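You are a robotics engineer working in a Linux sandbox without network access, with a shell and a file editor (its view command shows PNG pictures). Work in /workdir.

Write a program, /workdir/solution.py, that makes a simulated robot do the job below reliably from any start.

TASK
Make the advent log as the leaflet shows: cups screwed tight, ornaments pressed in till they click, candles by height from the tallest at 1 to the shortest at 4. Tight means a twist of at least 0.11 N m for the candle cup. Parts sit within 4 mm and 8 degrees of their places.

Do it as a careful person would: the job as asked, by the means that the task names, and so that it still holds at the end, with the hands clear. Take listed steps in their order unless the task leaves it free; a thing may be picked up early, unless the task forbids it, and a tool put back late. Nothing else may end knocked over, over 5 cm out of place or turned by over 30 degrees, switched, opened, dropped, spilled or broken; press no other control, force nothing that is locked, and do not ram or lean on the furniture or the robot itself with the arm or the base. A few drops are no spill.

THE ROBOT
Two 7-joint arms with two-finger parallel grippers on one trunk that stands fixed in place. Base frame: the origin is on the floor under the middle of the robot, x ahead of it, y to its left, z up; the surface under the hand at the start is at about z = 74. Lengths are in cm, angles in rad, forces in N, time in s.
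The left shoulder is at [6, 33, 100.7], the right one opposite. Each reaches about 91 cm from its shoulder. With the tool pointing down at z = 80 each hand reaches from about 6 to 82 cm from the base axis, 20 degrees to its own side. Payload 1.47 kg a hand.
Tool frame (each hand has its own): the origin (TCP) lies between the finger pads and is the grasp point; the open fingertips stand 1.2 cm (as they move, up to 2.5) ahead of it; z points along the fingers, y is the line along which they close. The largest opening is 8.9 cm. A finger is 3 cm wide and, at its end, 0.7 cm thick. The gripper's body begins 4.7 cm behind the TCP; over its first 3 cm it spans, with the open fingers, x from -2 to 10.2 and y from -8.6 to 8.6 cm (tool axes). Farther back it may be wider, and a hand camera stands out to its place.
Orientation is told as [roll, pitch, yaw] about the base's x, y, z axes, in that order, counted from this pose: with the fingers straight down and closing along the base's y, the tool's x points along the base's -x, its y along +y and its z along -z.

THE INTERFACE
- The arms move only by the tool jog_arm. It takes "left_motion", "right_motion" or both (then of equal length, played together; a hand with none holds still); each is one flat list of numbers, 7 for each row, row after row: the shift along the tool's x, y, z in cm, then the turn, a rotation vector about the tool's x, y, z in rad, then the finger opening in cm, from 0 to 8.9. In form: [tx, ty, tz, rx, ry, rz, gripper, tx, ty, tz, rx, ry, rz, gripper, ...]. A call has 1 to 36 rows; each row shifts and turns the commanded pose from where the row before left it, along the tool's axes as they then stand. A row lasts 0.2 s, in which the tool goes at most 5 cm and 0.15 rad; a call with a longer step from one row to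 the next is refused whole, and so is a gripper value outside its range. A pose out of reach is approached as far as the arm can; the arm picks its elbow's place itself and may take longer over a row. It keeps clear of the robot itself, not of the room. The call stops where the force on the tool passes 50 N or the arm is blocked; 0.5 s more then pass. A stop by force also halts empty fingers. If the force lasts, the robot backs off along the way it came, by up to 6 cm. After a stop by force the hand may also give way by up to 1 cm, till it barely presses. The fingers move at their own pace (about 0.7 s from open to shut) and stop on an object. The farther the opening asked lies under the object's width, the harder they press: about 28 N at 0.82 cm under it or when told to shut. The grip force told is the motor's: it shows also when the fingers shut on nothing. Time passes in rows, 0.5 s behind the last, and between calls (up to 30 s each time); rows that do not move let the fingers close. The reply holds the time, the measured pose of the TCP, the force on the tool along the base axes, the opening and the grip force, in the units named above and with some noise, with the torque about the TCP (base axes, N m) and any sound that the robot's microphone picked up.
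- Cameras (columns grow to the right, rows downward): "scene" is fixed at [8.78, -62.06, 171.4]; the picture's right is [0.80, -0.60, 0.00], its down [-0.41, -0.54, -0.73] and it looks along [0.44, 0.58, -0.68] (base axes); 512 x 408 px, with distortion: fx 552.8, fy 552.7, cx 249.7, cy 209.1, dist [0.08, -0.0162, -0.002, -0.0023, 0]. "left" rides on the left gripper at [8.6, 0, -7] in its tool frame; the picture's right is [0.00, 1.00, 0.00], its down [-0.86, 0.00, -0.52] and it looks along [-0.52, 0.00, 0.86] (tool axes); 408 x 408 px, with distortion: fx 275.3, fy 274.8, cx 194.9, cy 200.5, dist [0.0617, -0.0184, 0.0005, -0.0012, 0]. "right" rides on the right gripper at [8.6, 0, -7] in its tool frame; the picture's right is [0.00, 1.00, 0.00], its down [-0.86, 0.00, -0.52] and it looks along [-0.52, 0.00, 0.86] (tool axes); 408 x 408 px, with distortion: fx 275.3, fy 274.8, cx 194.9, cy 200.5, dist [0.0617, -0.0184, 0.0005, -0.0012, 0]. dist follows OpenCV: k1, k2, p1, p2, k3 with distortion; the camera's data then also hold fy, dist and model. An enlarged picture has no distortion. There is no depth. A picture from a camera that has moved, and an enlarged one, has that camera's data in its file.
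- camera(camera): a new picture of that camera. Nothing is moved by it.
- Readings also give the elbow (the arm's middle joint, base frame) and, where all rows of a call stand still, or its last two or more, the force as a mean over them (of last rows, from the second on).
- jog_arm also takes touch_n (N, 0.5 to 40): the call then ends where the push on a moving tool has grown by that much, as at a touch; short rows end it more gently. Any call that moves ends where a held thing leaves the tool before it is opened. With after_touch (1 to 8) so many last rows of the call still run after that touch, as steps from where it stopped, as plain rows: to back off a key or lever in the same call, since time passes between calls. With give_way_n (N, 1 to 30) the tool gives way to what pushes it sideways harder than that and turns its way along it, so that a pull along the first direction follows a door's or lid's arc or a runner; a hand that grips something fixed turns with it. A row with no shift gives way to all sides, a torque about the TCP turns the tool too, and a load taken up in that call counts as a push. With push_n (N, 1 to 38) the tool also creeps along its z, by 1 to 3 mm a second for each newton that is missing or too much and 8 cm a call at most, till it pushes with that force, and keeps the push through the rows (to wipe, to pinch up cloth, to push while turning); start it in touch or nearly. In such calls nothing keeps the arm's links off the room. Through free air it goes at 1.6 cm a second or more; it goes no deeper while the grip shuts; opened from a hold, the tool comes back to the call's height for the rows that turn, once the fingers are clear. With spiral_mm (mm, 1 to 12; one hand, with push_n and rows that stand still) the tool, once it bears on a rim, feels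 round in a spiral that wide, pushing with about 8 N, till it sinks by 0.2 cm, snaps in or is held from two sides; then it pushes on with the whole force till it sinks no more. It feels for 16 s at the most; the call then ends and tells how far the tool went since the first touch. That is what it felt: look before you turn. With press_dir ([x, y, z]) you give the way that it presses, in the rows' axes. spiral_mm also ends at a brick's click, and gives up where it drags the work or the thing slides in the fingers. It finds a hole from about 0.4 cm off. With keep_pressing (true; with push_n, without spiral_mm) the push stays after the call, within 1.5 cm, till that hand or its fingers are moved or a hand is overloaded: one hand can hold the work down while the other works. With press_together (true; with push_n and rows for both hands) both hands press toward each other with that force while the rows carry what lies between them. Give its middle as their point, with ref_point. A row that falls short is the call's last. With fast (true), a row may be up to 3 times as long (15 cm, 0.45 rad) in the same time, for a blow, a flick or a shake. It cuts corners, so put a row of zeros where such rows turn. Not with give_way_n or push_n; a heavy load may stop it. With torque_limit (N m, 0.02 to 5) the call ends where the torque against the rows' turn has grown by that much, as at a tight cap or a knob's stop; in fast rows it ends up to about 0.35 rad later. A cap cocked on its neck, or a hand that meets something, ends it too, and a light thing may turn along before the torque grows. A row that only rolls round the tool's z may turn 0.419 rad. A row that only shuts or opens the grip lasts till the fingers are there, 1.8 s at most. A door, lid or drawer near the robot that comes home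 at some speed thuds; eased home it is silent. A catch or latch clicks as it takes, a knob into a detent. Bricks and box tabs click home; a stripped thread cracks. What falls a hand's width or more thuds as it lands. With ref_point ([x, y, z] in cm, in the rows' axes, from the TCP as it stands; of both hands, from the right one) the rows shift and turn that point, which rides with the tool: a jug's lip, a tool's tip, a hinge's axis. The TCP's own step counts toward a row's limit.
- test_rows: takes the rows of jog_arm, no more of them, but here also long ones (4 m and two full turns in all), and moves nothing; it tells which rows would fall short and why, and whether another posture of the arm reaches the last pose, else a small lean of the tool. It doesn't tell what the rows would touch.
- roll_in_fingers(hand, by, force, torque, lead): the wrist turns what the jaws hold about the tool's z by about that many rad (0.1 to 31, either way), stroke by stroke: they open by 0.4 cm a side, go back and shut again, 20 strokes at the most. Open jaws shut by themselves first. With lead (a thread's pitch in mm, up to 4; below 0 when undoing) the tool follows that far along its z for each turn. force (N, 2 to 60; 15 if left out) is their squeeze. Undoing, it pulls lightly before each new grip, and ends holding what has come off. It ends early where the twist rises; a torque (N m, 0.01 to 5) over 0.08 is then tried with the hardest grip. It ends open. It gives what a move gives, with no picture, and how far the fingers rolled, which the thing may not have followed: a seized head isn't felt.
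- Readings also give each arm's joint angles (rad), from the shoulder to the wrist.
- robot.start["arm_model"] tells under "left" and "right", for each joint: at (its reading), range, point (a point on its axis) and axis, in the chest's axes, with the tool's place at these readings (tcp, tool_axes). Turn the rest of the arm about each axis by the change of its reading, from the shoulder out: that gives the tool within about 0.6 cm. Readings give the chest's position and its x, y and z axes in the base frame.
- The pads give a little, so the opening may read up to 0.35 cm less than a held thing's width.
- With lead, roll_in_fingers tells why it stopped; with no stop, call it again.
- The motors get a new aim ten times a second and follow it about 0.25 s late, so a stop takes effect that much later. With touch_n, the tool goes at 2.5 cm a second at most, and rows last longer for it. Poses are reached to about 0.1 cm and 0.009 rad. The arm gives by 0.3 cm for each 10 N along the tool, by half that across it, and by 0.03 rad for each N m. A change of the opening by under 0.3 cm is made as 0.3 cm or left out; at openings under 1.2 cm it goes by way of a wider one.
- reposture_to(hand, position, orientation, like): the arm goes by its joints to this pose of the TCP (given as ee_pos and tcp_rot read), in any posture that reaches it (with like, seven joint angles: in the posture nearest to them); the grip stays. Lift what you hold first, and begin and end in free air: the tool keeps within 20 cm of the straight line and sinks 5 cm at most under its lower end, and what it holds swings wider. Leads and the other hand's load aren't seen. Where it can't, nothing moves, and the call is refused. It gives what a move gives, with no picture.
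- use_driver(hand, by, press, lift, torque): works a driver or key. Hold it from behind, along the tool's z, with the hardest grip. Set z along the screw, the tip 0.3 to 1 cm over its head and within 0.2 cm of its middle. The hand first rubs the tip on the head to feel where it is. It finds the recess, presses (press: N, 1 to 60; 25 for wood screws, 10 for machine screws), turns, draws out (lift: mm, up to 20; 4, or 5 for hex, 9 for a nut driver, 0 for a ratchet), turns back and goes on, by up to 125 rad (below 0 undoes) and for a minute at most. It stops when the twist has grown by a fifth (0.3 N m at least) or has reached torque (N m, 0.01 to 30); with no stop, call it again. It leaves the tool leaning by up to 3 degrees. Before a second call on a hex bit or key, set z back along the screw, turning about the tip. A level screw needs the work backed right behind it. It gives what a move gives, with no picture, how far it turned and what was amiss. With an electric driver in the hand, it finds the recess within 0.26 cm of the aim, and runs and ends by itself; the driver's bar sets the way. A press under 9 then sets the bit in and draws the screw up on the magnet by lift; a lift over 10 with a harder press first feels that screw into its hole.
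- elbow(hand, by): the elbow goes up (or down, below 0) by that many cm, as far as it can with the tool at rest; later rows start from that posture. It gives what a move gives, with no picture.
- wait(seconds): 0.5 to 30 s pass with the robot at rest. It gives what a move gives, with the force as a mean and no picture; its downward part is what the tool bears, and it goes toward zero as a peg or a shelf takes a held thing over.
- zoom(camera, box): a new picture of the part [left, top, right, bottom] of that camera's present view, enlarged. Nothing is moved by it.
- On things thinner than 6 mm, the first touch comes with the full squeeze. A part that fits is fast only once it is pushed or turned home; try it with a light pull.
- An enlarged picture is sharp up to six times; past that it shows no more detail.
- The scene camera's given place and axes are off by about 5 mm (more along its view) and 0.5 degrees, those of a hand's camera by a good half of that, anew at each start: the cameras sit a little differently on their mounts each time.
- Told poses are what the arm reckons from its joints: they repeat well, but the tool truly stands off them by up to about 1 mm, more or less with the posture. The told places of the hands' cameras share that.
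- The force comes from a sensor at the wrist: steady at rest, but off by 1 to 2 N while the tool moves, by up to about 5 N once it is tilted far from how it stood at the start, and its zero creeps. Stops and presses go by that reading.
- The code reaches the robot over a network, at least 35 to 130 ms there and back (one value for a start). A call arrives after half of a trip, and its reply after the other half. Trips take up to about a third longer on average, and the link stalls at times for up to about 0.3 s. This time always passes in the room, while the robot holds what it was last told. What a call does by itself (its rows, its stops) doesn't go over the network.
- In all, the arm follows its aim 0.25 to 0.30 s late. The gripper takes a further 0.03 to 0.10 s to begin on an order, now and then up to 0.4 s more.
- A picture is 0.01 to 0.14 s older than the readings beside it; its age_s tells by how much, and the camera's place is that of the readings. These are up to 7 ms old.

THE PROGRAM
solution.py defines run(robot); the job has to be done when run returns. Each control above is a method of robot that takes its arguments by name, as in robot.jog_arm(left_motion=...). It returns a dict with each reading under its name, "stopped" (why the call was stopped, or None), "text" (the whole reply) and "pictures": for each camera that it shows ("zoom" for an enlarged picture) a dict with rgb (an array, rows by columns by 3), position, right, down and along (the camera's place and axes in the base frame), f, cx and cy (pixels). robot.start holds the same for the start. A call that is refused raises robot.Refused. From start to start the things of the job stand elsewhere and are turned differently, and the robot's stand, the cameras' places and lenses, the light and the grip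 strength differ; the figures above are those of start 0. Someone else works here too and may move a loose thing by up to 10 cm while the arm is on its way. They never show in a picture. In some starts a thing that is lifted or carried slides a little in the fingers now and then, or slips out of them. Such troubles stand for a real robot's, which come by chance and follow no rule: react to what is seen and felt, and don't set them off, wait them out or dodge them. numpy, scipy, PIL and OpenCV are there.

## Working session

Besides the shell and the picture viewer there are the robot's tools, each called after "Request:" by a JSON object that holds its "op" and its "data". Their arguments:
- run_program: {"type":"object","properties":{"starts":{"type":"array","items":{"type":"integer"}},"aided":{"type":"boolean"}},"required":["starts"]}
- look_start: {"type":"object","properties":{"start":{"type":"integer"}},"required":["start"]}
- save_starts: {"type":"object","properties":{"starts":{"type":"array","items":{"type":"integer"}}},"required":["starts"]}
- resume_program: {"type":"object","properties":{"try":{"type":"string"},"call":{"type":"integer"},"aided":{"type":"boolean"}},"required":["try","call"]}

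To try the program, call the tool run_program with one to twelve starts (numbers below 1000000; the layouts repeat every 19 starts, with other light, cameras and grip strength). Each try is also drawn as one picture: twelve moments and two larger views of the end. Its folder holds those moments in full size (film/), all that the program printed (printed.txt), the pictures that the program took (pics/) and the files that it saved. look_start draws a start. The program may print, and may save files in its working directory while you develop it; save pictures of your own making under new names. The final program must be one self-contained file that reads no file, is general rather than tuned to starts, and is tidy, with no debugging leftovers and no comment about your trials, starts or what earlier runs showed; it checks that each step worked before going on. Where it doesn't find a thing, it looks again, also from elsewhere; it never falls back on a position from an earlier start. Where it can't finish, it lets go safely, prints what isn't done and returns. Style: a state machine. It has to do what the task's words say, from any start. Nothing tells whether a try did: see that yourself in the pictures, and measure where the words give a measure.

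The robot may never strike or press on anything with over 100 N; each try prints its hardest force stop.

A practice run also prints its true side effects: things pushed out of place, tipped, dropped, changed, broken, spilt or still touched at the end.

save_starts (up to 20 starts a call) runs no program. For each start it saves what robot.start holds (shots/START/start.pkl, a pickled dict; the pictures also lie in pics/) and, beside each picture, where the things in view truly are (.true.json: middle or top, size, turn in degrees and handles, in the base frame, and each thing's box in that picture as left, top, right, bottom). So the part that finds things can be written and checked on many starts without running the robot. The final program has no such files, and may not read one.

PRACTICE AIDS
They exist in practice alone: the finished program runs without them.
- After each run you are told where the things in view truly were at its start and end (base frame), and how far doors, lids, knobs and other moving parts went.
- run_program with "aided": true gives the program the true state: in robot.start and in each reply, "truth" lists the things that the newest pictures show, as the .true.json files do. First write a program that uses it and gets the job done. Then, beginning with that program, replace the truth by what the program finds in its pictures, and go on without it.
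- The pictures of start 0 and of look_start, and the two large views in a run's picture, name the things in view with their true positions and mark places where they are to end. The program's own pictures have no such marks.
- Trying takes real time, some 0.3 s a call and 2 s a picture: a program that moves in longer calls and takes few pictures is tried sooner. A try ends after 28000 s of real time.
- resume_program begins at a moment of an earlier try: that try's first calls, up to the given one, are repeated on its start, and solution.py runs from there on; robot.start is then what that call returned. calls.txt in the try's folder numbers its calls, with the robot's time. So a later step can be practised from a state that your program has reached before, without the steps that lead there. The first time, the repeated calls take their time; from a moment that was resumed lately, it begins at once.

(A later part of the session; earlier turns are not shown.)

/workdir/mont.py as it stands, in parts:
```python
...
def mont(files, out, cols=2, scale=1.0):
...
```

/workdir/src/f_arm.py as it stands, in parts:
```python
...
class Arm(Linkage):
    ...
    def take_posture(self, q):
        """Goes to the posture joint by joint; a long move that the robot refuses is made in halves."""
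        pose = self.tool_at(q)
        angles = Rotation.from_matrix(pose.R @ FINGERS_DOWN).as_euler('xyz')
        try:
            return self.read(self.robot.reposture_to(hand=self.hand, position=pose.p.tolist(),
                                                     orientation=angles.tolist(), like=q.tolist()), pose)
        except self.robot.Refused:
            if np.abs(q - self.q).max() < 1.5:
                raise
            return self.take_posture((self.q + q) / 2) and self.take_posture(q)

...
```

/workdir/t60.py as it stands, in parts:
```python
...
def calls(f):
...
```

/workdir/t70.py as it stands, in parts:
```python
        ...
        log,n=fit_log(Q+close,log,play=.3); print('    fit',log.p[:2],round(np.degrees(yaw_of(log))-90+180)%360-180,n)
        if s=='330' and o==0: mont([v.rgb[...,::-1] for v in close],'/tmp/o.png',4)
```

Request:
{"op": "run_program", "data": {"starts": [347,348,349,350,351,354,359,360,361,366,367,368]}}

```text
start 347: the program ran to its end; ended at 1168 s after 727 calls; force stops 0; side effects: none; picture: runs/031_start347/film.png
truly, at the start (base frame, cm): log slice middle [60.1, -0.8, 76.6], turned -95.0 degrees; tallest candle middle [67.3, 22.0, 80.6], turned 90.0 degrees; tall candle middle [67.3, 16.0, 79.4], turned 90.0 degrees; short candle middle [63.1, 32.1, 77.7], turned -97.0 degrees; shortest candle middle [60.8, 22.0, 76.9], turned 90.0 degrees; candle cup middle [56.2, 27.3, 77.0], turned -80.0 degrees; candle cup middle [56.8, 16.4, 77.0], turned 84.0 degrees; candle cup middle [74.1, -21.3, 75.4], turned 114.0 degrees; candle cup middle [67.3, -32.0, 77.0], turned 90.0 degrees; frosted cone middle [47.2, -21.1, 75.4], turned 149.0 degrees; frosted cone middle [75.1, -34.0, 75.5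], turned -81.0 degrees; wooden toadstool middle [60.8, -20.0, 76.8], turned -90.0 degrees; wooden toadstool middle [54.3, -32.0, 76.8], turned -90.0 degrees; star pick middle [67.3, -26.0, 79.9], turned -90.0 degrees; pick board middle [60.8, -26.0, 74.8], turned -90.0 degrees; candle board middle [60.8, 22.0, 74.8], turned -90.0 degrees
truly, at the end (base frame, cm): log slice middle [60.0, -0.9, 76.6], turned -95.0 degrees; tallest candle middle [65.1, 3.4, 86.0], turned 72.0 degrees; tall candle middle [64.3, -6.0, 84.7], turned 76.0 degrees; short candle middle [54.9, -5.2, 83.5], turned -134.0 degrees; shortest candle middle [55.7, 4.2, 82.2], turned 77.0 degrees; candle cup middle [65.1, 3.4, 79.9], turned -100.0 degrees; candle cup middle [54.9, -5.2, 79.9], turned 68.0 degrees; candle cup middle [55.7, 4.2, 79.9], turned 140.0 degrees; candle cup middle [64.3, -6.0, 79.9], turned 124.0 degrees; frosted cone middle [67.8, -1.5, 80.2], turned -125.0 degrees; frosted cone middle [52.2, -0.2, 80.2], turned 177.0 degrees; wooden toadstool middle [60.6, 6.9, 79.8], turned -67.0 degrees; wooden toadstool middle [59.3, -8.7, 79.8], turned -69.0 degrees; star pick middle [60.0, -0.9, 82.9], turned -95.0 degrees; pick board middle [60.9, -26.0, 74.8], turned -90.0 degrees; candle board middle [60.8, 22.0, 74.8], turned -90.0 degrees
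The advent log is made.

start 348: the program ran to its end; ended at 1411 s after 913 calls; force stops 1, the hardest at 50 N; side effects: none; picture: runs/031_start348/film.png
truly, at the start (base frame, cm): log slice middle [64.0, -7.1, 76.6], turned 6.0 degrees; tallest candle middle [70.8, 19.1, 80.6], turned 97.0 degrees; tall candle middle [71.5, 13.1, 79.4], turned 97.0 degrees; short candle middle [77.0, 25.7, 77.7], turned 154.0 degrees; shortest candle middle [64.4, 18.3, 76.9], turned 97.0 degrees; candle cup middle [59.7, 25.9, 77.0], turned -179.0 degrees; candle cup middle [59.8, 13.1, 77.0], turned 146.0 degrees; candle cup middle [77.7, -25.3, 75.4], turned -117.0 degrees; candle cup middle [67.5, -30.8, 77.0], turned 80.0 degrees; frosted cone middle [78.2, -30.0, 75.5], turned 51.0 degrees; frosted cone middle [83.0, -43.2, 75.5], turned -71.0 degrees; wooden toadstool middle [65.8, -25.0, 76.8], turned -90.0 degrees; wooden toadstool middle [59.3, -37.0, 76.8], turned -90.0 degrees; star pick middle [72.3, -31.0, 79.9], turned -90.0 degrees; candle board middle [64.4, 18.3, 74.8], turned -83.0 degrees; pick board middle [65.8, -31.0, 74.8], turned -90.0 degrees
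truly, at the end (base frame, cm): log slice middle [64.0, -7.1, 76.6], turned 6.0 degrees; tallest candle middle [58.9, -2.8, 86.0], turned 81.0 degrees; tall candle middle [68.2, -1.9, 84.7], turned 95.0 degrees; short candle middle [69.1, -11.3, 83.5], turned 139.0 degrees; shortest candle middle [59.8, -12.2, 82.2], turned 71.0 degrees; candle cup middle [59.8, -12.2, 79.9], turned 163.0 degrees; candle cup middle [58.9, -2.8, 79.9], turned 128.0 degrees; candle cup middle [68.2, -1.9, 79.9], turned -98.0 degrees; candle cup middle [69.1, -11.3, 79.9], turned 99.0 degrees; frosted cone middle [64.8, -14.8, 80.2], turned 79.0 degrees; frosted cone middle [63.3, 0.7, 80.2], turned 125.0 degrees; wooden toadstool middle [56.2, -7.8, 79.8], turned -75.0 degrees; wooden toadstool middle [71.8, -6.3, 79.8], turned -76.0 degrees; star pick middle [64.0, -7.1, 82.9], turned 6.0 degrees; pick board middle [65.8, -31.0, 74.8], turned -90.0 degrees; candle board middle [64.4, 18.3, 74.8], turned -83.0 degrees
Warning: stopped in row 1 (right hand): the force on the tool passed its limit at 50 N (the readings are from after the stop); the commanded pose is now the measured one heard: snap
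The advent log is made.

start 349: the program ran to its end; ended at 1216 s after 715 calls; force stops 0; side effects: none; picture: runs/031_start349/film.png
truly, at the start (base frame, cm): log slice middle [52.7, 8.2, 76.6], turned 76.0 degrees; tallest candle middle [67.3, 32.0, 80.6], turned 90.0 degrees; tall candle middle [67.3, 26.0, 79.4], turned 90.0 degrees; short candle middle [71.0, 42.1, 77.7], turned -155.0 degrees; shortest candle middle [60.8, 32.0, 76.9], turned 90.0 degrees; candle cup middle [56.8, 44.8, 75.4], turned -15.0 degrees; candle cup middle [54.6, 29.5, 77.0], turned 50.0 degrees; candle cup middle [67.3, -10.0, 77.0], turned 90.0 degrees; candle cup middle [67.3, -22.0, 77.0], turned 90.0 degrees; frosted cone middle [77.8, -21.9, 75.4], turned 51.0 degrees; frosted cone middle [60.8, -22.0, 77.2], turned -90.0 degrees; wooden toadstool middle [60.8, -10.0, 76.8], turned -90.0 degrees; wooden toadstool middle [50.5, -16.3, 76.8], turned 145.0 degrees; star pick middle [67.3, -16.0, 79.9], turned -90.0 degrees; pick board middle [60.8, -16.0, 74.8], turned -90.0 degrees; candle board middle [60.8, 32.0, 74.8], turned -90.0 degrees
truly, at the end (base frame, cm): log slice middle [52.7, 8.3, 76.6], turned 75.0 degrees; tallest candle middle [46.9, 4.9, 86.0], turned 52.0 degrees; tall candle middle [49.3, 14.0, 84.7], turned 68.0 degrees; short candle middle [58.4, 11.7, 83.5], turned -178.0 degrees; shortest candle middle [56.0, 2.6, 82.2], turned 61.0 degrees; candle cup middle [58.4, 11.6, 79.9], turned -70.0 degrees; candle cup middle [49.3, 14.0, 79.9], turned 39.0 degrees; candle cup middle [56.0, 2.5, 79.9], turned 117.0 degrees; candle cup middle [46.9, 4.9, 79.9], turned 130.0 degrees; frosted cone middle [45.1, 10.2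, 80.2], turned 29.0 degrees; frosted cone middle [60.2, 6.3, 80.2], turned -67.0 degrees; wooden toadstool middle [50.7, 0.7, 79.8], turned -74.0 degrees; wooden toadstool middle [54.6, 15.8, 79.8], turned 167.0 degrees; star pick middle [52.7, 8.3, 82.9], turned -105.0 degrees; candle board middle [60.8, 32.0, 74.8], turned -90.0 degrees; pick board middle [60.8, -16.0, 74.8], turned -90.0 degrees
The advent log is made.

start 350: the program ran to its end; ended at 1288 s after 768 calls; force stops 0; side effects: none; picture: runs/031_start350/film.png
truly, at the start (base frame, cm): log slice middle [59.4, 2.6, 76.6], turned -94.0 degrees; tallest candle middle [74.8, 26.6, 80.6], turned 77.0 degrees; tall candle middle [73.4, 20.7, 79.4], turned 77.0 degrees; short candle middle [76.2, 32.4, 78.1], turned 77.0 degrees; shortest candle middle [68.5, 28.1, 76.9], turned 77.0 degrees; candle cup middle [63.2, 30.9, 77.0], turned 152.0 degrees; candle cup middle [63.9, 20.5, 77.0], turned 106.0 degrees; candle cup middle [79.4, -19.5, 75.4], turned 62.0 degrees; candle cup middle [67.9, -22.1, 77.0], turned -58.0 degrees; frosted cone middle [59.3, -15.0, 77.2], turned -90.0 degrees; frosted cone middle [65.8, -27.0, 77.2], turned -90.0 degrees; wooden toadstool middle [65.8, -15.0, 76.8], turned -90.0 degrees; wooden toadstool middle [50.6, -18.0, 76.1], turned 166.0 degrees; star pick middle [72.3, -21.0, 79.9], turned -90.0 degrees; two-hook tree half middle [70.3, -75.0, 85.0], turned -90.0 degrees; tree board middle [74.3, -75.5, 74.8], turned -90.0 degrees
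truly, at the end (base frame, cm): log slice middle [59.4, 2.6, 76.6], turned -94.0 degrees; tallest candle middle [64.3, 7.0, 86.0], turned 64.0 degrees; tall candle middle [63.7, -2.4, 84.7], turned 51.0 degrees; short candle middle [54.4, -1.8, 83.5], turned 50.0 degrees; shortest candle middle [55.0, 7.6, 82.2], turned 59.0 degrees; candle cup middle [55.0, 7.6, 79.9], turned 132.0 degrees; candle cup middle [63.7, -2.4, 79.9], turned 95.0 degrees; candle cup middle [64.4, 7.0, 79.9], turned 56.0 degrees; candle cup middle [54.3, -1.8, 79.9], turned -36.0 degrees; frosted cone middle [51.6, 3.1, 80.2], turned -74.0 degrees; frosted cone middle [67.1, 2.1, 80.2], turned -79.0 degrees; wooden toadstool middle [58.8, -5.2, 79.8], turned -73.0 degrees; wooden toadstool middle [59.9, 10.4, 79.8], turned -19.0 degrees; star pick middle [59.4, 2.6, 82.9], turned -94.0 degrees; pick board middle [65.8, -21.0, 74.8], turned -90.0 degrees; candle board middle [68.5, 28.1, 74.8], turned -103.0 degrees
The advent log is made.

start 351: the program ran to its end; ended at 1316 s after 848 calls; force stops 0; side effects: none; picture: runs/031_start351/film.png
truly, at the start (base frame, cm): log slice middle [65.3, 5.0, 76.6], turned -88.0 degrees; tallest candle middle [72.6, 27.6, 80.6], turned 88.0 degrees; tall candle middle [72.4, 21.6, 79.4], turned 88.0 degrees; short candle middle [72.8, 33.6, 78.1], turned 88.0 degrees; shortest candle middle [66.1, 27.8, 76.9], turned 88.0 degrees; candle cup middle [64.5, 34.5, 77.0], turned -47.0 degrees; candle cup middle [53.1, 26.2, 75.4], turned 60.0 degrees; candle cup middle [72.9, -14.5, 77.0], turned 85.0 degrees; candle cup middle [74.0, -28.9, 77.0], turned -80.0 degrees; frosted cone middle [67.2, -8.3, 75.6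], turned 11.0 degrees; frosted cone middle [82.5, -22.8, 75.5], turned -9.0 degrees; wooden toadstool middle [54.4, -11.9, 75.7], turned 163.0 degrees; wooden toadstool middle [58.9, -25.3, 76.8], turned -95.0 degrees; star pick middle [72.4, -20.4, 79.9], turned -95.0 degrees; pick board middle [65.9, -19.9, 74.8], turned -95.0 degrees
truly, at the end (base frame, cm): log slice middle [65.2, 5.0, 76.6], turned -89.0 degrees; tallest candle middle [69.8, 9.7, 86.0], turned 74.0 degrees; tall candle middle [70.0, 0.3, 84.7], turned 71.0 degrees; short candle middle [60.6, 0.2, 83.5], turned 61.0 degrees; shortest candle middle [60.4, 9.6, 82.2], turned 62.0 degrees; candle cup middle [69.8, 9.8, 79.9], turned -63.0 degrees; candle cup middle [70.0, 0.4, 79.9], turned -95.0 degrees; candle cup middle [60.4, 9.6, 79.9], turned 118.0 degrees; candle cup middle [60.6, 0.2, 79.9], turned -40.0 degrees; frosted cone middle [57.4, 4.8, 80.2], turned -89.0 degrees; frosted cone middle [73.0, 5.1, 80.2], turned -116.0 degrees; wooden toadstool middle [65.4, -2.8, 79.8], turned -85.0 degrees; wooden toadstool middle [65.0, 12.8, 79.8], turned -19.0 degrees; star pick middle [65.2, 5.0, 82.9], turned -88.0 degrees; candle board middle [66.1, 27.8, 74.8], turned -92.0 degrees; pick board middle [65.8, -20.0, 74.8], turned -95.0 degrees
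The advent log is made.

start 354: the program ran to its end; ended at 1455 s after 958 calls; force stops 0; side effects: none; picture: runs/031_start354/film.png
truly, at the start (base frame, cm): log slice middle [63.0, -1.6, 76.6], turned -88.0 degrees; tallest candle middle [66.4, 22.0, 80.6], turned 89.0 degrees; tall candle middle [66.3, 16.0, 79.4], turned 89.0 degrees; short candle middle [71.2, 31.1, 77.7], turned 159.0 degrees; shortest candle middle [59.9, 22.1, 76.9], turned 89.0 degrees; candle cup middle [55.0, 24.8, 77.0], turned -54.0 degrees; candle cup middle [51.2, 14.1, 77.0], turned 44.0 degrees; candle cup middle [70.5, -17.2, 77.0], turned 8.0 degrees; candle cup middle [72.1, -35.6, 75.4], turned -9.0 degrees; frosted cone middle [54.3, -20.0, 77.2], turned -90.0 degrees; frosted cone middle [64.7, -38.4, 75.4], turned -82.0 degrees; wooden toadstool middle [60.8, -20.0, 76.8], turned -90.0 degrees; wooden toadstool middle [54.3, -32.0, 76.8], turned -90.0 degrees; star pick middle [66.5, -15.5, 75.7], turned 55.0 degrees; candle board middle [59.9, 22.1, 74.8], turned -91.0 degrees; pick board middle [60.8, -26.0, 74.8], turned -90.0 degrees
truly, at the end (base frame, cm): log slice middle [62.9, -1.6, 76.6], turned -88.0 degrees; tallest candle middle [67.4, 3.3, 86.0], turned 79.0 degrees; tall candle middle [67.8, -6.1, 84.7], turned 82.0 degrees; short candle middle [58.4, -6.5, 83.5], turned 141.0 degrees; shortest candle middle [58.0, 2.9, 82.2], turned 74.0 degrees; candle cup middle [67.4, 3.3, 79.9], turned -74.0 degrees; candle cup middle [58.0, 2.9, 79.9], turned 43.0 degrees; candle cup middle [58.4, -6.5, 79.9], turned 27.0 degrees; candle cup middle [67.8, -6.1, 79.9], turned 15.0 degrees; frosted cone middle [70.7, -1.3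, 80.2], turned -37.0 degrees; frosted cone middle [55.1, -1.9, 80.2], turned 60.0 degrees; wooden toadstool middle [62.6, 6.2, 79.8], turned -71.0 degrees; wooden toadstool middle [63.2, -9.4, 79.8], turned -64.0 degrees; star pick middle [62.9, -1.6, 82.9], turned 93.0 degrees; pick board middle [60.8, -26.0, 74.8], turned -90.0 degrees; candle board middle [59.9, 22.1, 74.8], turned -91.0 degrees
The advent log is made.

start 359: the program ran to its end; ended at 1610 s after 1018 calls; force stops 0; side effects: none; picture: runs/031_start359/film.png
truly, at the start (base frame, cm): log slice middle [68.7, 3.2, 76.6], turned -88.0 degrees; tallest candle middle [73.5, 27.7, 80.6], turned 93.0 degrees; tall candle middle [73.8, 21.7, 79.4], turned 93.0 degrees; short candle middle [73.2, 33.7, 78.1], turned 93.0 degrees; shortest candle middle [67.0, 27.4, 76.9], turned 93.0 degrees; candle cup middle [61.6, 34.3, 77.0], turned -61.0 degrees; candle cup middle [61.3, 23.2, 77.0], turned 173.0 degrees; candle cup middle [80.4, -16.4, 75.4], turned -77.0 degrees; candle cup middle [68.0, -22.1, 77.0], turned 100.0 degrees; frosted cone middle [51.0, -13.2, 75.4], turned 176.0 degrees; frosted cone middle [65.8, -27.0, 77.2], turned -90.0 degrees; wooden toadstool middle [51.8, -17.6, 76.3], turned 152.0 degrees; wooden toadstool middle [61.0, -32.4, 75.7], turned -18.0 degrees; star pick middle [72.3, -21.0, 79.9], turned -90.0 degrees; two-hook tree half middle [70.3, -74.9, 85.0], turned -90.0 degrees; tree board middle [74.3, -75.5, 74.8], turned -90.0 degrees
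truly, at the end (base frame, cm): log slice middle [68.7, 3.2, 76.6], turned -89.0 degrees; tallest candle middle [73.4, 8.0, 86.0], turned 76.0 degrees; tall candle middle [73.5, -1.4, 84.7], turned 58.0 degrees; short candle middle [64.1, -1.6, 83.5], turned 68.0 degrees; shortest candle middle [64.0, 7.8, 82.2], turned 73.0 degrees; candle cup middle [73.4, 8.0, 79.9], turned -59.0 degrees; candle cup middle [64.1, -1.6, 79.9], turned 159.0 degrees; candle cup middle [73.5, -1.4, 79.9], turned -82.0 degrees; candle cup middle [64.0, 7.8, 79.9], turned 125.0 degrees; frosted cone middle [60.9, 3.1, 80.2], turned -74.0 degrees; frosted cone middle [76.5, 3.3, 80.2], turned -122.0 degrees; wooden toadstool middle [68.6, 11.0, 79.8], turned -10.0 degrees; wooden toadstool middle [68.8, -4.6, 79.8], turned -135.0 degrees; star pick middle [68.7, 3.2, 82.9], turned -88.0 degrees; candle board middle [67.0, 27.4, 74.8], turned -87.0 degrees; pick board middle [65.8, -21.0, 74.8], turned -90.0 degrees
The advent log is made.

start 360: the program ran to its end; ended at 9552 s after 5497 calls; force stops 0; side effects: none; picture: runs/031_start360/film.png
truly, at the start (base frame, cm): log slice middle [57.0, 0.3, 76.6], turned -89.0 degrees; tallest candle middle [68.4, 24.5, 80.6], turned 100.0 degrees; tall candle middle [69.5, 18.6, 79.4], turned 100.0 degrees; short candle middle [67.3, 30.5, 78.1], turned 100.0 degrees; shortest candle middle [62.0, 23.4, 76.9], turned 100.0 degrees; candle cup middle [54.2, 29.7, 77.0], turned -138.0 degrees; candle cup middle [56.7, 16.3, 77.0], turned 100.0 degrees; candle cup middle [62.9, -26.5, 77.0], turned 52.0 degrees; candle cup middle [68.6, -39.0, 75.4], turned 5.0 degrees; frosted cone middle [54.3, -20.0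, 77.2], turned -90.0 degrees; frosted cone middle [72.4, -10.3, 75.4], turned 122.0 degrees; wooden toadstool middle [60.8, -20.0, 76.8], turned -90.0 degrees; wooden toadstool middle [74.0, -25.0, 76.3], turned 26.0 degrees; star pick middle [67.3, -26.0, 79.9], turned -90.0 degrees; pick board middle [60.8, -26.0, 74.8], turned -90.0 degrees; candle board middle [62.0, 23.4, 74.8], turned -80.0 degrees
truly, at the end (base frame, cm): log slice middle [57.0, 0.7, 76.6], turned -87.0 degrees; tallest candle middle [68.4, 24.5, 80.6], turned 100.0 degrees; tall candle middle [69.5, 18.6, 79.4], turned 100.0 degrees; short candle middle [67.3, 30.5, 78.1], turned 100.0 degrees; shortest candle middle [62.0, 23.4, 76.9], turned 100.0 degrees; candle cup middle [52.0, 5.1, 79.9], turned -154.0 degrees; candle cup middle [62.0, -3.7, 79.9], turned 41.0 degrees; candle cup middle [61.6, 6.4, 79.9], turned -73.0 degrees; candle cup middle [52.6, -4.2, 79.9], turned 12.0 degrees; frosted cone middle [54.3, -20.0, 77.2], turned -90.0 degrees; frosted cone middle [72.4, -10.3, 75.4], turned 122.0 degrees; wooden toadstool middle [60.8, -20.0, 76.8], turned -90.0 degrees; wooden toadstool middle [74.0, -25.0, 76.3], turned 26.0 degrees; star pick middle [67.3, -26.0, 79.9], turned -90.0 degrees; pick board middle [60.8, -26.0, 74.8], turned -90.0 degrees; candle board middle [62.0, 23.4, 74.8], turned -80.0 degrees
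carry: stopped (right hand): the held thing left the tool; the commanded pose is now the measured one
screw: cup 1 does not get tight
screw: cup 1 does not get tight
screw: cup 1 does not get tight
Not done: cup 1, cone, cone, toadstool, toadstool, star, tallest candle, tall candle, short candle, shortest candle

start 361: the program ran to its end; ended at 1278 s after 758 calls; force stops 0; side effects: none; picture: runs/031_start361/film.png
truly, at the start (base frame, cm): log slice middle [66.1, 6.5, 76.6], turned -88.0 degrees; tallest candle middle [71.6, 31.5, 80.6], turned 86.0 degrees; tall candle middle [71.2, 25.6, 79.4], turned 86.0 degrees; short candle middle [76.9, 33.9, 77.7], turned -1.0 degrees; shortest candle middle [65.1, 32.0, 76.9], turned 86.0 degrees; candle cup middle [57.9, 41.0, 77.0], turned 76.0 degrees; candle cup middle [58.6, 24.2, 77.0], turned -83.0 degrees; candle cup middle [72.7, -10.5, 77.0], turned 92.0 degrees; candle cup middle [76.2, -24.9, 77.0], turned -107.0 degrees; frosted cone middle [59.7, -11.0, 77.2], turned -88.0 degrees; frosted cone middle [66.6, -22.7, 77.2], turned -88.0 degrees; wooden toadstool middle [66.2, -10.7, 76.8], turned -88.0 degrees; wooden toadstool middle [60.2, -23.0, 76.8], turned -88.0 degrees; star pick middle [72.9, -16.5, 79.9], turned -88.0 degrees; pick board middle [66.4, -16.7, 74.8], turned -88.0 degrees
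truly, at the end (base frame, cm): log slice middle [65.9, 6.8, 76.6], turned -88.0 degrees; tallest candle middle [70.4, 11.7, 86.0], turned 69.0 degrees; tall candle middle [70.7, 2.3, 84.7], turned 60.0 degrees; short candle middle [61.3, 1.9, 83.5], turned -28.0 degrees; shortest candle middle [61.0, 11.3, 82.2], turned 59.0 degrees; candle cup middle [70.4, 11.7, 79.9], turned 52.0 degrees; candle cup middle [61.3, 1.9, 79.9], turned -99.0 degrees; candle cup middle [70.7, 2.3, 79.9], turned 136.0 degrees; candle cup middle [61.0, 11.3, 79.9], turned -66.0 degrees; frosted cone middle [58.1, 6.5, 80.2], turned -77.0 degrees; frosted cone middle [73.6, 7.1, 80.2], turned -132.0 degrees; wooden toadstool middle [66.1, -1.0, 79.8], turned -77.0 degrees; wooden toadstool middle [65.6, 14.6, 79.8], turned -31.0 degrees; star pick middle [65.9, 6.8, 82.9], turned -89.0 degrees; candle board middle [65.1, 31.9, 74.8], turned -94.0 degrees
The advent log is made.

start 366: the program ran to its end; ended at 1293 s after 849 calls; force stops 0; side effects: none; picture: runs/031_start366/film.png
truly, at the start (base frame, cm): log slice middle [60.1, -0.8, 76.6], turned -95.0 degrees; tallest candle middle [67.3, 22.0, 80.6], turned 90.0 degrees; tall candle middle [67.3, 16.0, 79.4], turned 90.0 degrees; short candle middle [63.1, 32.1, 77.7], turned -97.0 degrees; shortest candle middle [60.8, 22.0, 76.9], turned 90.0 degrees; candle cup middle [56.2, 27.3, 77.0], turned -80.0 degrees; candle cup middle [56.8, 16.4, 77.0], turned 84.0 degrees; candle cup middle [74.1, -21.3, 75.4], turned 114.0 degrees; candle cup middle [67.3, -32.0, 77.0], turned 90.0 degrees; frosted cone middle [47.2, -21.1, 75.4], turned 149.0 degrees; frosted cone middle [75.1, -34.0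, 75.5], turned -81.0 degrees; wooden toadstool middle [60.8, -20.0, 76.8], turned -90.0 degrees; wooden toadstool middle [54.3, -32.0, 76.8], turned -90.0 degrees; star pick middle [67.3, -26.0, 79.9], turned -90.0 degrees; candle board middle [60.8, 22.0, 74.8], turned -90.0 degrees; two-hook tree half middle [65.3, -79.9, 85.0], turned -90.0 degrees
truly, at the end (base frame, cm): log slice middle [60.2, -0.8, 76.6], turned -96.0 degrees; tallest candle middle [65.3, 3.4, 86.0], turned 76.0 degrees; tall candle middle [64.4, -6.0, 84.7], turned 71.0 degrees; short candle middle [55.1, -5.1, 83.5], turned -129.0 degrees; shortest candle middle [55.9, 4.3, 82.2], turned 69.0 degrees; candle cup middle [55.1, -5.0, 79.9], turned -109.0 degrees; candle cup middle [56.0, 4.3, 79.9], turned 78.0 degrees; candle cup middle [64.4, -6.0, 79.9], turned 128.0 degrees; candle cup middle [65.3, 3.4, 79.9], turned 135.0 degrees; frosted cone middle [67.9, -1.6, 80.2], turned -126.0 degrees; frosted cone middle [52.4, -0.1, 80.2], turned 176.0 degrees; wooden toadstool middle [60.9, 6.9, 79.8], turned -66.0 degrees; wooden toadstool middle [59.4, -8.6, 79.8], turned -63.0 degrees; star pick middle [60.2, -0.8, 82.9], turned -94.0 degrees; pick board middle [60.7, -26.1, 74.8], turned -90.0 degrees; candle board middle [60.8, 22.0, 74.8], turned -90.0 degrees
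The advent log is made.

start 367: the program ran to its end; ended at 1300 s after 838 calls; force stops 0; side effects: none; picture: runs/031_start367/film.png
truly, at the start (base frame, cm): log slice middle [64.0, -7.1, 76.6], turned 6.0 degrees; tallest candle middle [70.8, 19.1, 80.6], turned 97.0 degrees; tall candle middle [71.5, 13.1, 79.4], turned 97.0 degrees; short candle middle [77.0, 25.7, 77.7], turned 154.0 degrees; shortest candle middle [64.4, 18.3, 76.9], turned 97.0 degrees; candle cup middle [59.7, 25.9, 77.0], turned -179.0 degrees; candle cup middle [59.8, 13.1, 77.0], turned 146.0 degrees; candle cup middle [77.7, -25.3, 75.4], turned -117.0 degrees; candle cup middle [67.5, -30.8, 77.0], turned 80.0 degrees; frosted cone middle [78.2, -30.0, 75.5], turned 51.0 degrees; frosted cone middle [83.0, -43.2, 75.5], turned -71.0 degrees; wooden toadstool middle [65.8, -25.0, 76.8], turned -90.0 degrees; wooden toadstool middle [59.3, -37.0, 76.8], turned -90.0 degrees; star pick middle [72.3, -31.0, 79.9], turned -90.0 degrees; candle board middle [64.4, 18.3, 74.8], turned -83.0 degrees; pick board middle [65.8, -31.0, 74.8], turned -90.0 degrees
truly, at the end (base frame, cm): log slice middle [64.1, -7.3, 76.6], turned 7.0 degrees; tallest candle middle [58.9, -3.2, 86.0], turned 77.0 degrees; tall candle middle [68.2, -2.1, 84.7], turned 86.0 degrees; short candle middle [69.3, -11.4, 83.5], turned 141.0 degrees; shortest candle middle [60.0, -12.5, 82.2], turned 75.0 degrees; candle cup middle [69.3, -11.4, 79.9], turned 113.0 degrees; candle cup middle [58.9, -3.1, 79.9], turned 133.0 degrees; candle cup middle [68.2, -2.1, 79.9], turned -88.0 degrees; candle cup middle [60.0, -12.5, 79.9], turned 108.0 degrees; frosted cone middle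 [65.0, -15.0, 80.2], turned -72.0 degrees; frosted cone middle [63.2, 0.5, 80.2], turned 111.0 degrees; wooden toadstool middle [56.3, -8.2, 79.8], turned -71.0 degrees; wooden toadstool middle [71.8, -6.4, 79.8], turned -79.0 degrees; star pick middle [64.1, -7.3, 82.9], turned 6.0 degrees; pick board middle [65.8, -31.0, 74.8], turned -90.0 degrees; candle board middle [64.4, 18.3, 74.8], turned -83.0 degrees
release: the cup did not stay where it was put
The advent log is made.

start 368: the program ran to its end; ended at 1337 s after 809 calls; force stops 0; side effects: none; picture: runs/031_start368/film.png
truly, at the start (base frame, cm): log slice middle [52.7, 8.2, 76.6], turned 76.0 degrees; tallest candle middle [67.3, 32.0, 80.6], turned 90.0 degrees; tall candle middle [67.3, 26.0, 79.4], turned 90.0 degrees; short candle middle [71.0, 42.1, 77.7], turned -155.0 degrees; shortest candle middle [60.8, 32.0, 76.9], turned 90.0 degrees; candle cup middle [56.8, 44.8, 75.4], turned -15.0 degrees; candle cup middle [54.6, 29.5, 77.0], turned 50.0 degrees; candle cup middle [67.3, -10.0, 77.0], turned 90.0 degrees; candle cup middle [67.3, -22.0, 77.0], turned 90.0 degrees; frosted cone middle [77.8, -21.9, 75.4], turned 51.0 degrees; frosted cone middle [60.8, -22.0, 77.2], turned -90.0 degrees; wooden toadstool middle [60.8, -10.0, 76.8], turned -90.0 degrees; wooden toadstool middle [50.5, -16.3, 76.8], turned 145.0 degrees; star pick middle [67.3, -16.0, 79.9], turned -90.0 degrees; pick board middle [60.8, -16.0, 74.8], turned -90.0 degrees; candle board middle [60.8, 32.0, 74.8], turned -90.0 degrees
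truly, at the end (base frame, cm): log slice middle [52.7, 8.2, 76.6], turned 75.0 degrees; tallest candle middle [47.0, 4.9, 86.0], turned 57.0 degrees; tall candle middle [49.4, 13.9, 84.7], turned 77.0 degrees; short candle middle [58.5, 11.5, 83.5], turned -178.0 degrees; shortest candle middle [56.0, 2.4, 82.2], turned 61.0 degrees; candle cup middle [58.5, 11.5, 79.9], turned -91.0 degrees; candle cup middle [49.4, 13.9, 79.9], turned 30.0 degrees; candle cup middle [47.0, 4.9, 79.9], turned 123.0 degrees; candle cup middle [56.1, 2.4, 79.9], turned 113.0 degrees; frosted cone middle [45.2, 10.2, 80.2], turned 2.0 degrees; frosted cone middle [60.3, 6.2, 80.2], turned -64.0 degrees; wooden toadstool middle [50.7, 0.7, 79.8], turned -69.0 degrees; wooden toadstool middle [54.7, 15.7, 79.8], turned 166.0 degrees; star pick middle [52.7, 8.2, 82.9], turned -105.0 degrees; candle board middle [60.8, 32.0, 74.8], turned -90.0 degrees; pick board middle [60.8, -16.0, 74.8], turned -90.0 degrees
The advent log is made.
```

```bash
cd /workdir; cat runs/031_start360/printed.txt | head -20; ls runs/031_start360/film; python3 - <<'E'
L=[l.split() for l in open('/workdir/runs/031_start360/calls.txt')]
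out=[];last=None
for l in L:
    c=l[-1][0]
    if last and last[0]==c: last[1]+=1
    else: last=[c,1,l[0],l[1]]; out.append(last)
s=''
for c,n,i,t in out[:520]:
    s+=(c+str(n) if n>1 else c)
    if c=='j' and n>25: s+=' [from #%s %ss]\n'%(i,t)
print(s)
E
ls runs/031_start360/pics | wc -l
```

```text
carry: stopped (right hand): the held thing left the tool; the commanded pose is now the measured one
screw: cup 1 does not get tight
screw: cup 1 does not get tight
screw: cup 1 does not get tight
Not done: cup 1, cone, cone, toadstool, toadstool, star, tallest candle, tall candle, short candle, shortest candle
00_0s.png
01_144s.png
02_387s.png
03_926s.png
04_1410s.png
05_2215s.png
06_3387s.png
07_4180s.png
08_5167s.png
09_6348s.png
10_7802s.png
11_9552s.png
r2z5rz5rz5r2z5rz5rz5r2zrzr2zrzr2zrzrjrzj3r2z2rz2rz2rj7zrjrzj30 [from #84 155.6s]
rjrzj3r3jz5rz5rz5r2jz5rz5rz5r2zrzr2zrzr2zrzr3zr2zrjrzj3r2z2rz2rz2rj5zrjrzj37 [from #212 379.3s]
rjrzj3r3z2rjz2rz2rj4zrjrzj3r2z2rz2r2z2rj5zrjrzj33 [from #303 549.6s]
rjrj5r2jz5rz5rz5r2jz5rz5rz5r2zrzr2zrzrjrzj3r2z2rz2r2z2rj5zrjrzj33 [from #423 793.2s]
r2jz5rz5rz5r2jz5rz5rz5r2zrzr2zrzrjrzj41 [from #510 932.8s]
r2jz5rz5rz5r2z5rz5rz5r2zrzr2zrzrjrzj44 [from #604 1076.7s]
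r2jz5rz5rz5r2z5rz5rz5r2zrzr2zrzrzrzrjrj5r2jz5rz5rz5r2z5rz5rz5r2zrzr2zrzrzrzr2zrjrj5r2jz5rz5rz5r2z5rz5rz5r2zrzr2zrzrzrzr2zrjrj5r2jz5rz5rz5r2z5rz5rz5r2zrzr2zrzrzrzrjrj5r2z5rz5rz5r2jz5rz5rz5r2zrzr2zrzrzrzr2zrzrjrj5r2jz5rz5rz5r2z5rz5rz5r2zrzr2zrzrzrzrjrj5r2jz5rz5rz5r2z5rz5rz5r2zrzr2zrzrzrzr2zrjr2j5r2jz5rz5rz5r2z5rz5rz5r2zrzr2zrzrzrzrjrj5r2jz5rz5rz5r2z5rz5rz5r2zrzr2zrzrzrzrjrj5r2jz5rz5rz5r2z5rz5rz5r2zrzr2zr
6134
```

View /workdir/runs/031_start360/film.png

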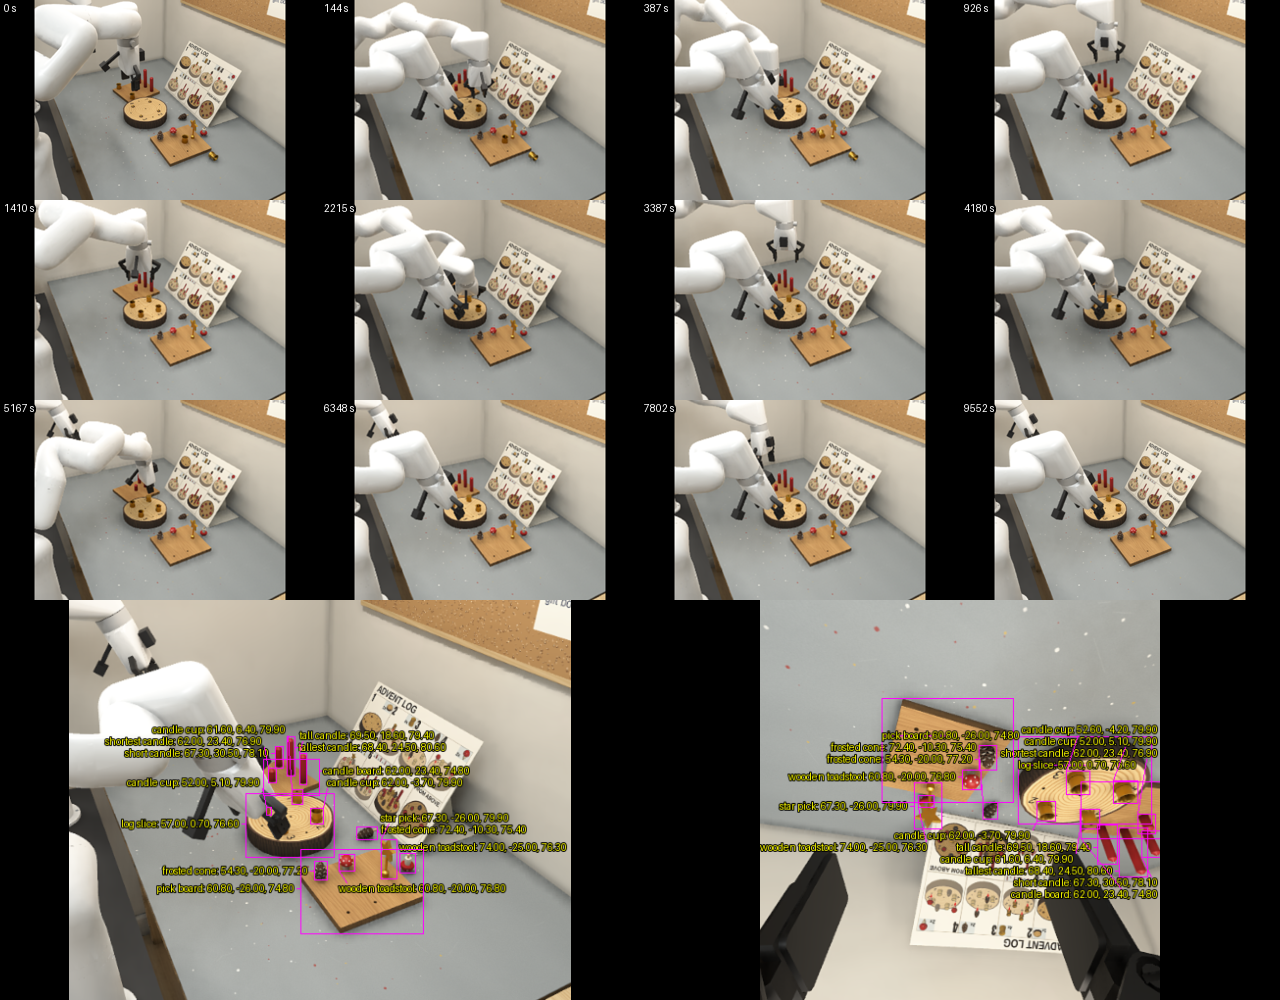

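```bash
cd /workdir && sed -n '335,345p;392,426p' runs/031_start360/calls.txt | tr '\n' ';' | sed 's/reposture_to/r/g; s/jog_arm/j/g'; echo; cat > pz.py <<'E'
import glob,os
def zooms(d):
    Z=[int(l.split()[0]) for l in open(d+'/calls.txt') if 'zoom' in l]; F=sorted(glob.glob(d+'/pics/*_zoom.png'),key=lambda f:int(os.path.basename(f).split('_')[0]))
    assert len(Z)==len(F),(len(Z),len(F)); return dict(zip(Z,F))
E
python3 - <<'E'
from pz import *; from mont import *
Z=zooms('/workdir/runs/031_start360'); print([k for k in Z if 385<k<425 or 495<k<512 or 590<k<606 or 685<k<715])
ks=[k for k in Z if 396<k<425]+[509,603]+[k for k in Z if 692<k<705]
ims=[]
for k in ks:
    im=cv2.imread(Z[k]); cv2.putText(im,str(k),(5,25),0,.8,(255,0,0),2); ims.append(im)
mont(ims,'/tmp/o.png',5,.85)
E
```

```text
335 614.9 s j;336 633.7 s r;337 634.9 s j;338 641.9 s r;339 644.1 s j;340 650.6 s j;341 651.5 s j;342 652.4 s j;343 653.9 s j;344 660.7 s r;345 662.9 s r;392 703.6 s r;393 703.7 s zoom;394 732.3 s r;395 733.6 s j;396 740.0 s r;397 740.1 s zoom;398 744.0 s j;399 745.3 s j;400 747.0 s j;401 748.3 s r;402 749.6 s r;403 749.8 s zoom;404 749.9 s zoom;405 756.0 s r;406 756.2 s zoom;407 756.3 s zoom;408 762.6 s r;409 765.2 s r;410 765.4 s zoom;411 765.5 s zoom;412 769.1 s r;413 770.2 s j;414 771.5 s j;415 773.6 s j;416 775.1 s j;417 777.4 s j;418 777.5 s zoom;419 784.7 s r;420 786.0 s j;421 789.5 s r;422 789.7 s zoom;423 793.2 s j;424 794.1 s j;425 795.4 s j;426 799.2 s j;
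[386, 388, 391, 393, 397, 403, 404, 406, 407, 410, 411, 418, 422, 498, 500, 503, 505, 509, 592, 594, 597, 599, 603, 686, 689, 691, 694, 696, 698, 700, 712, 713, 714]
```

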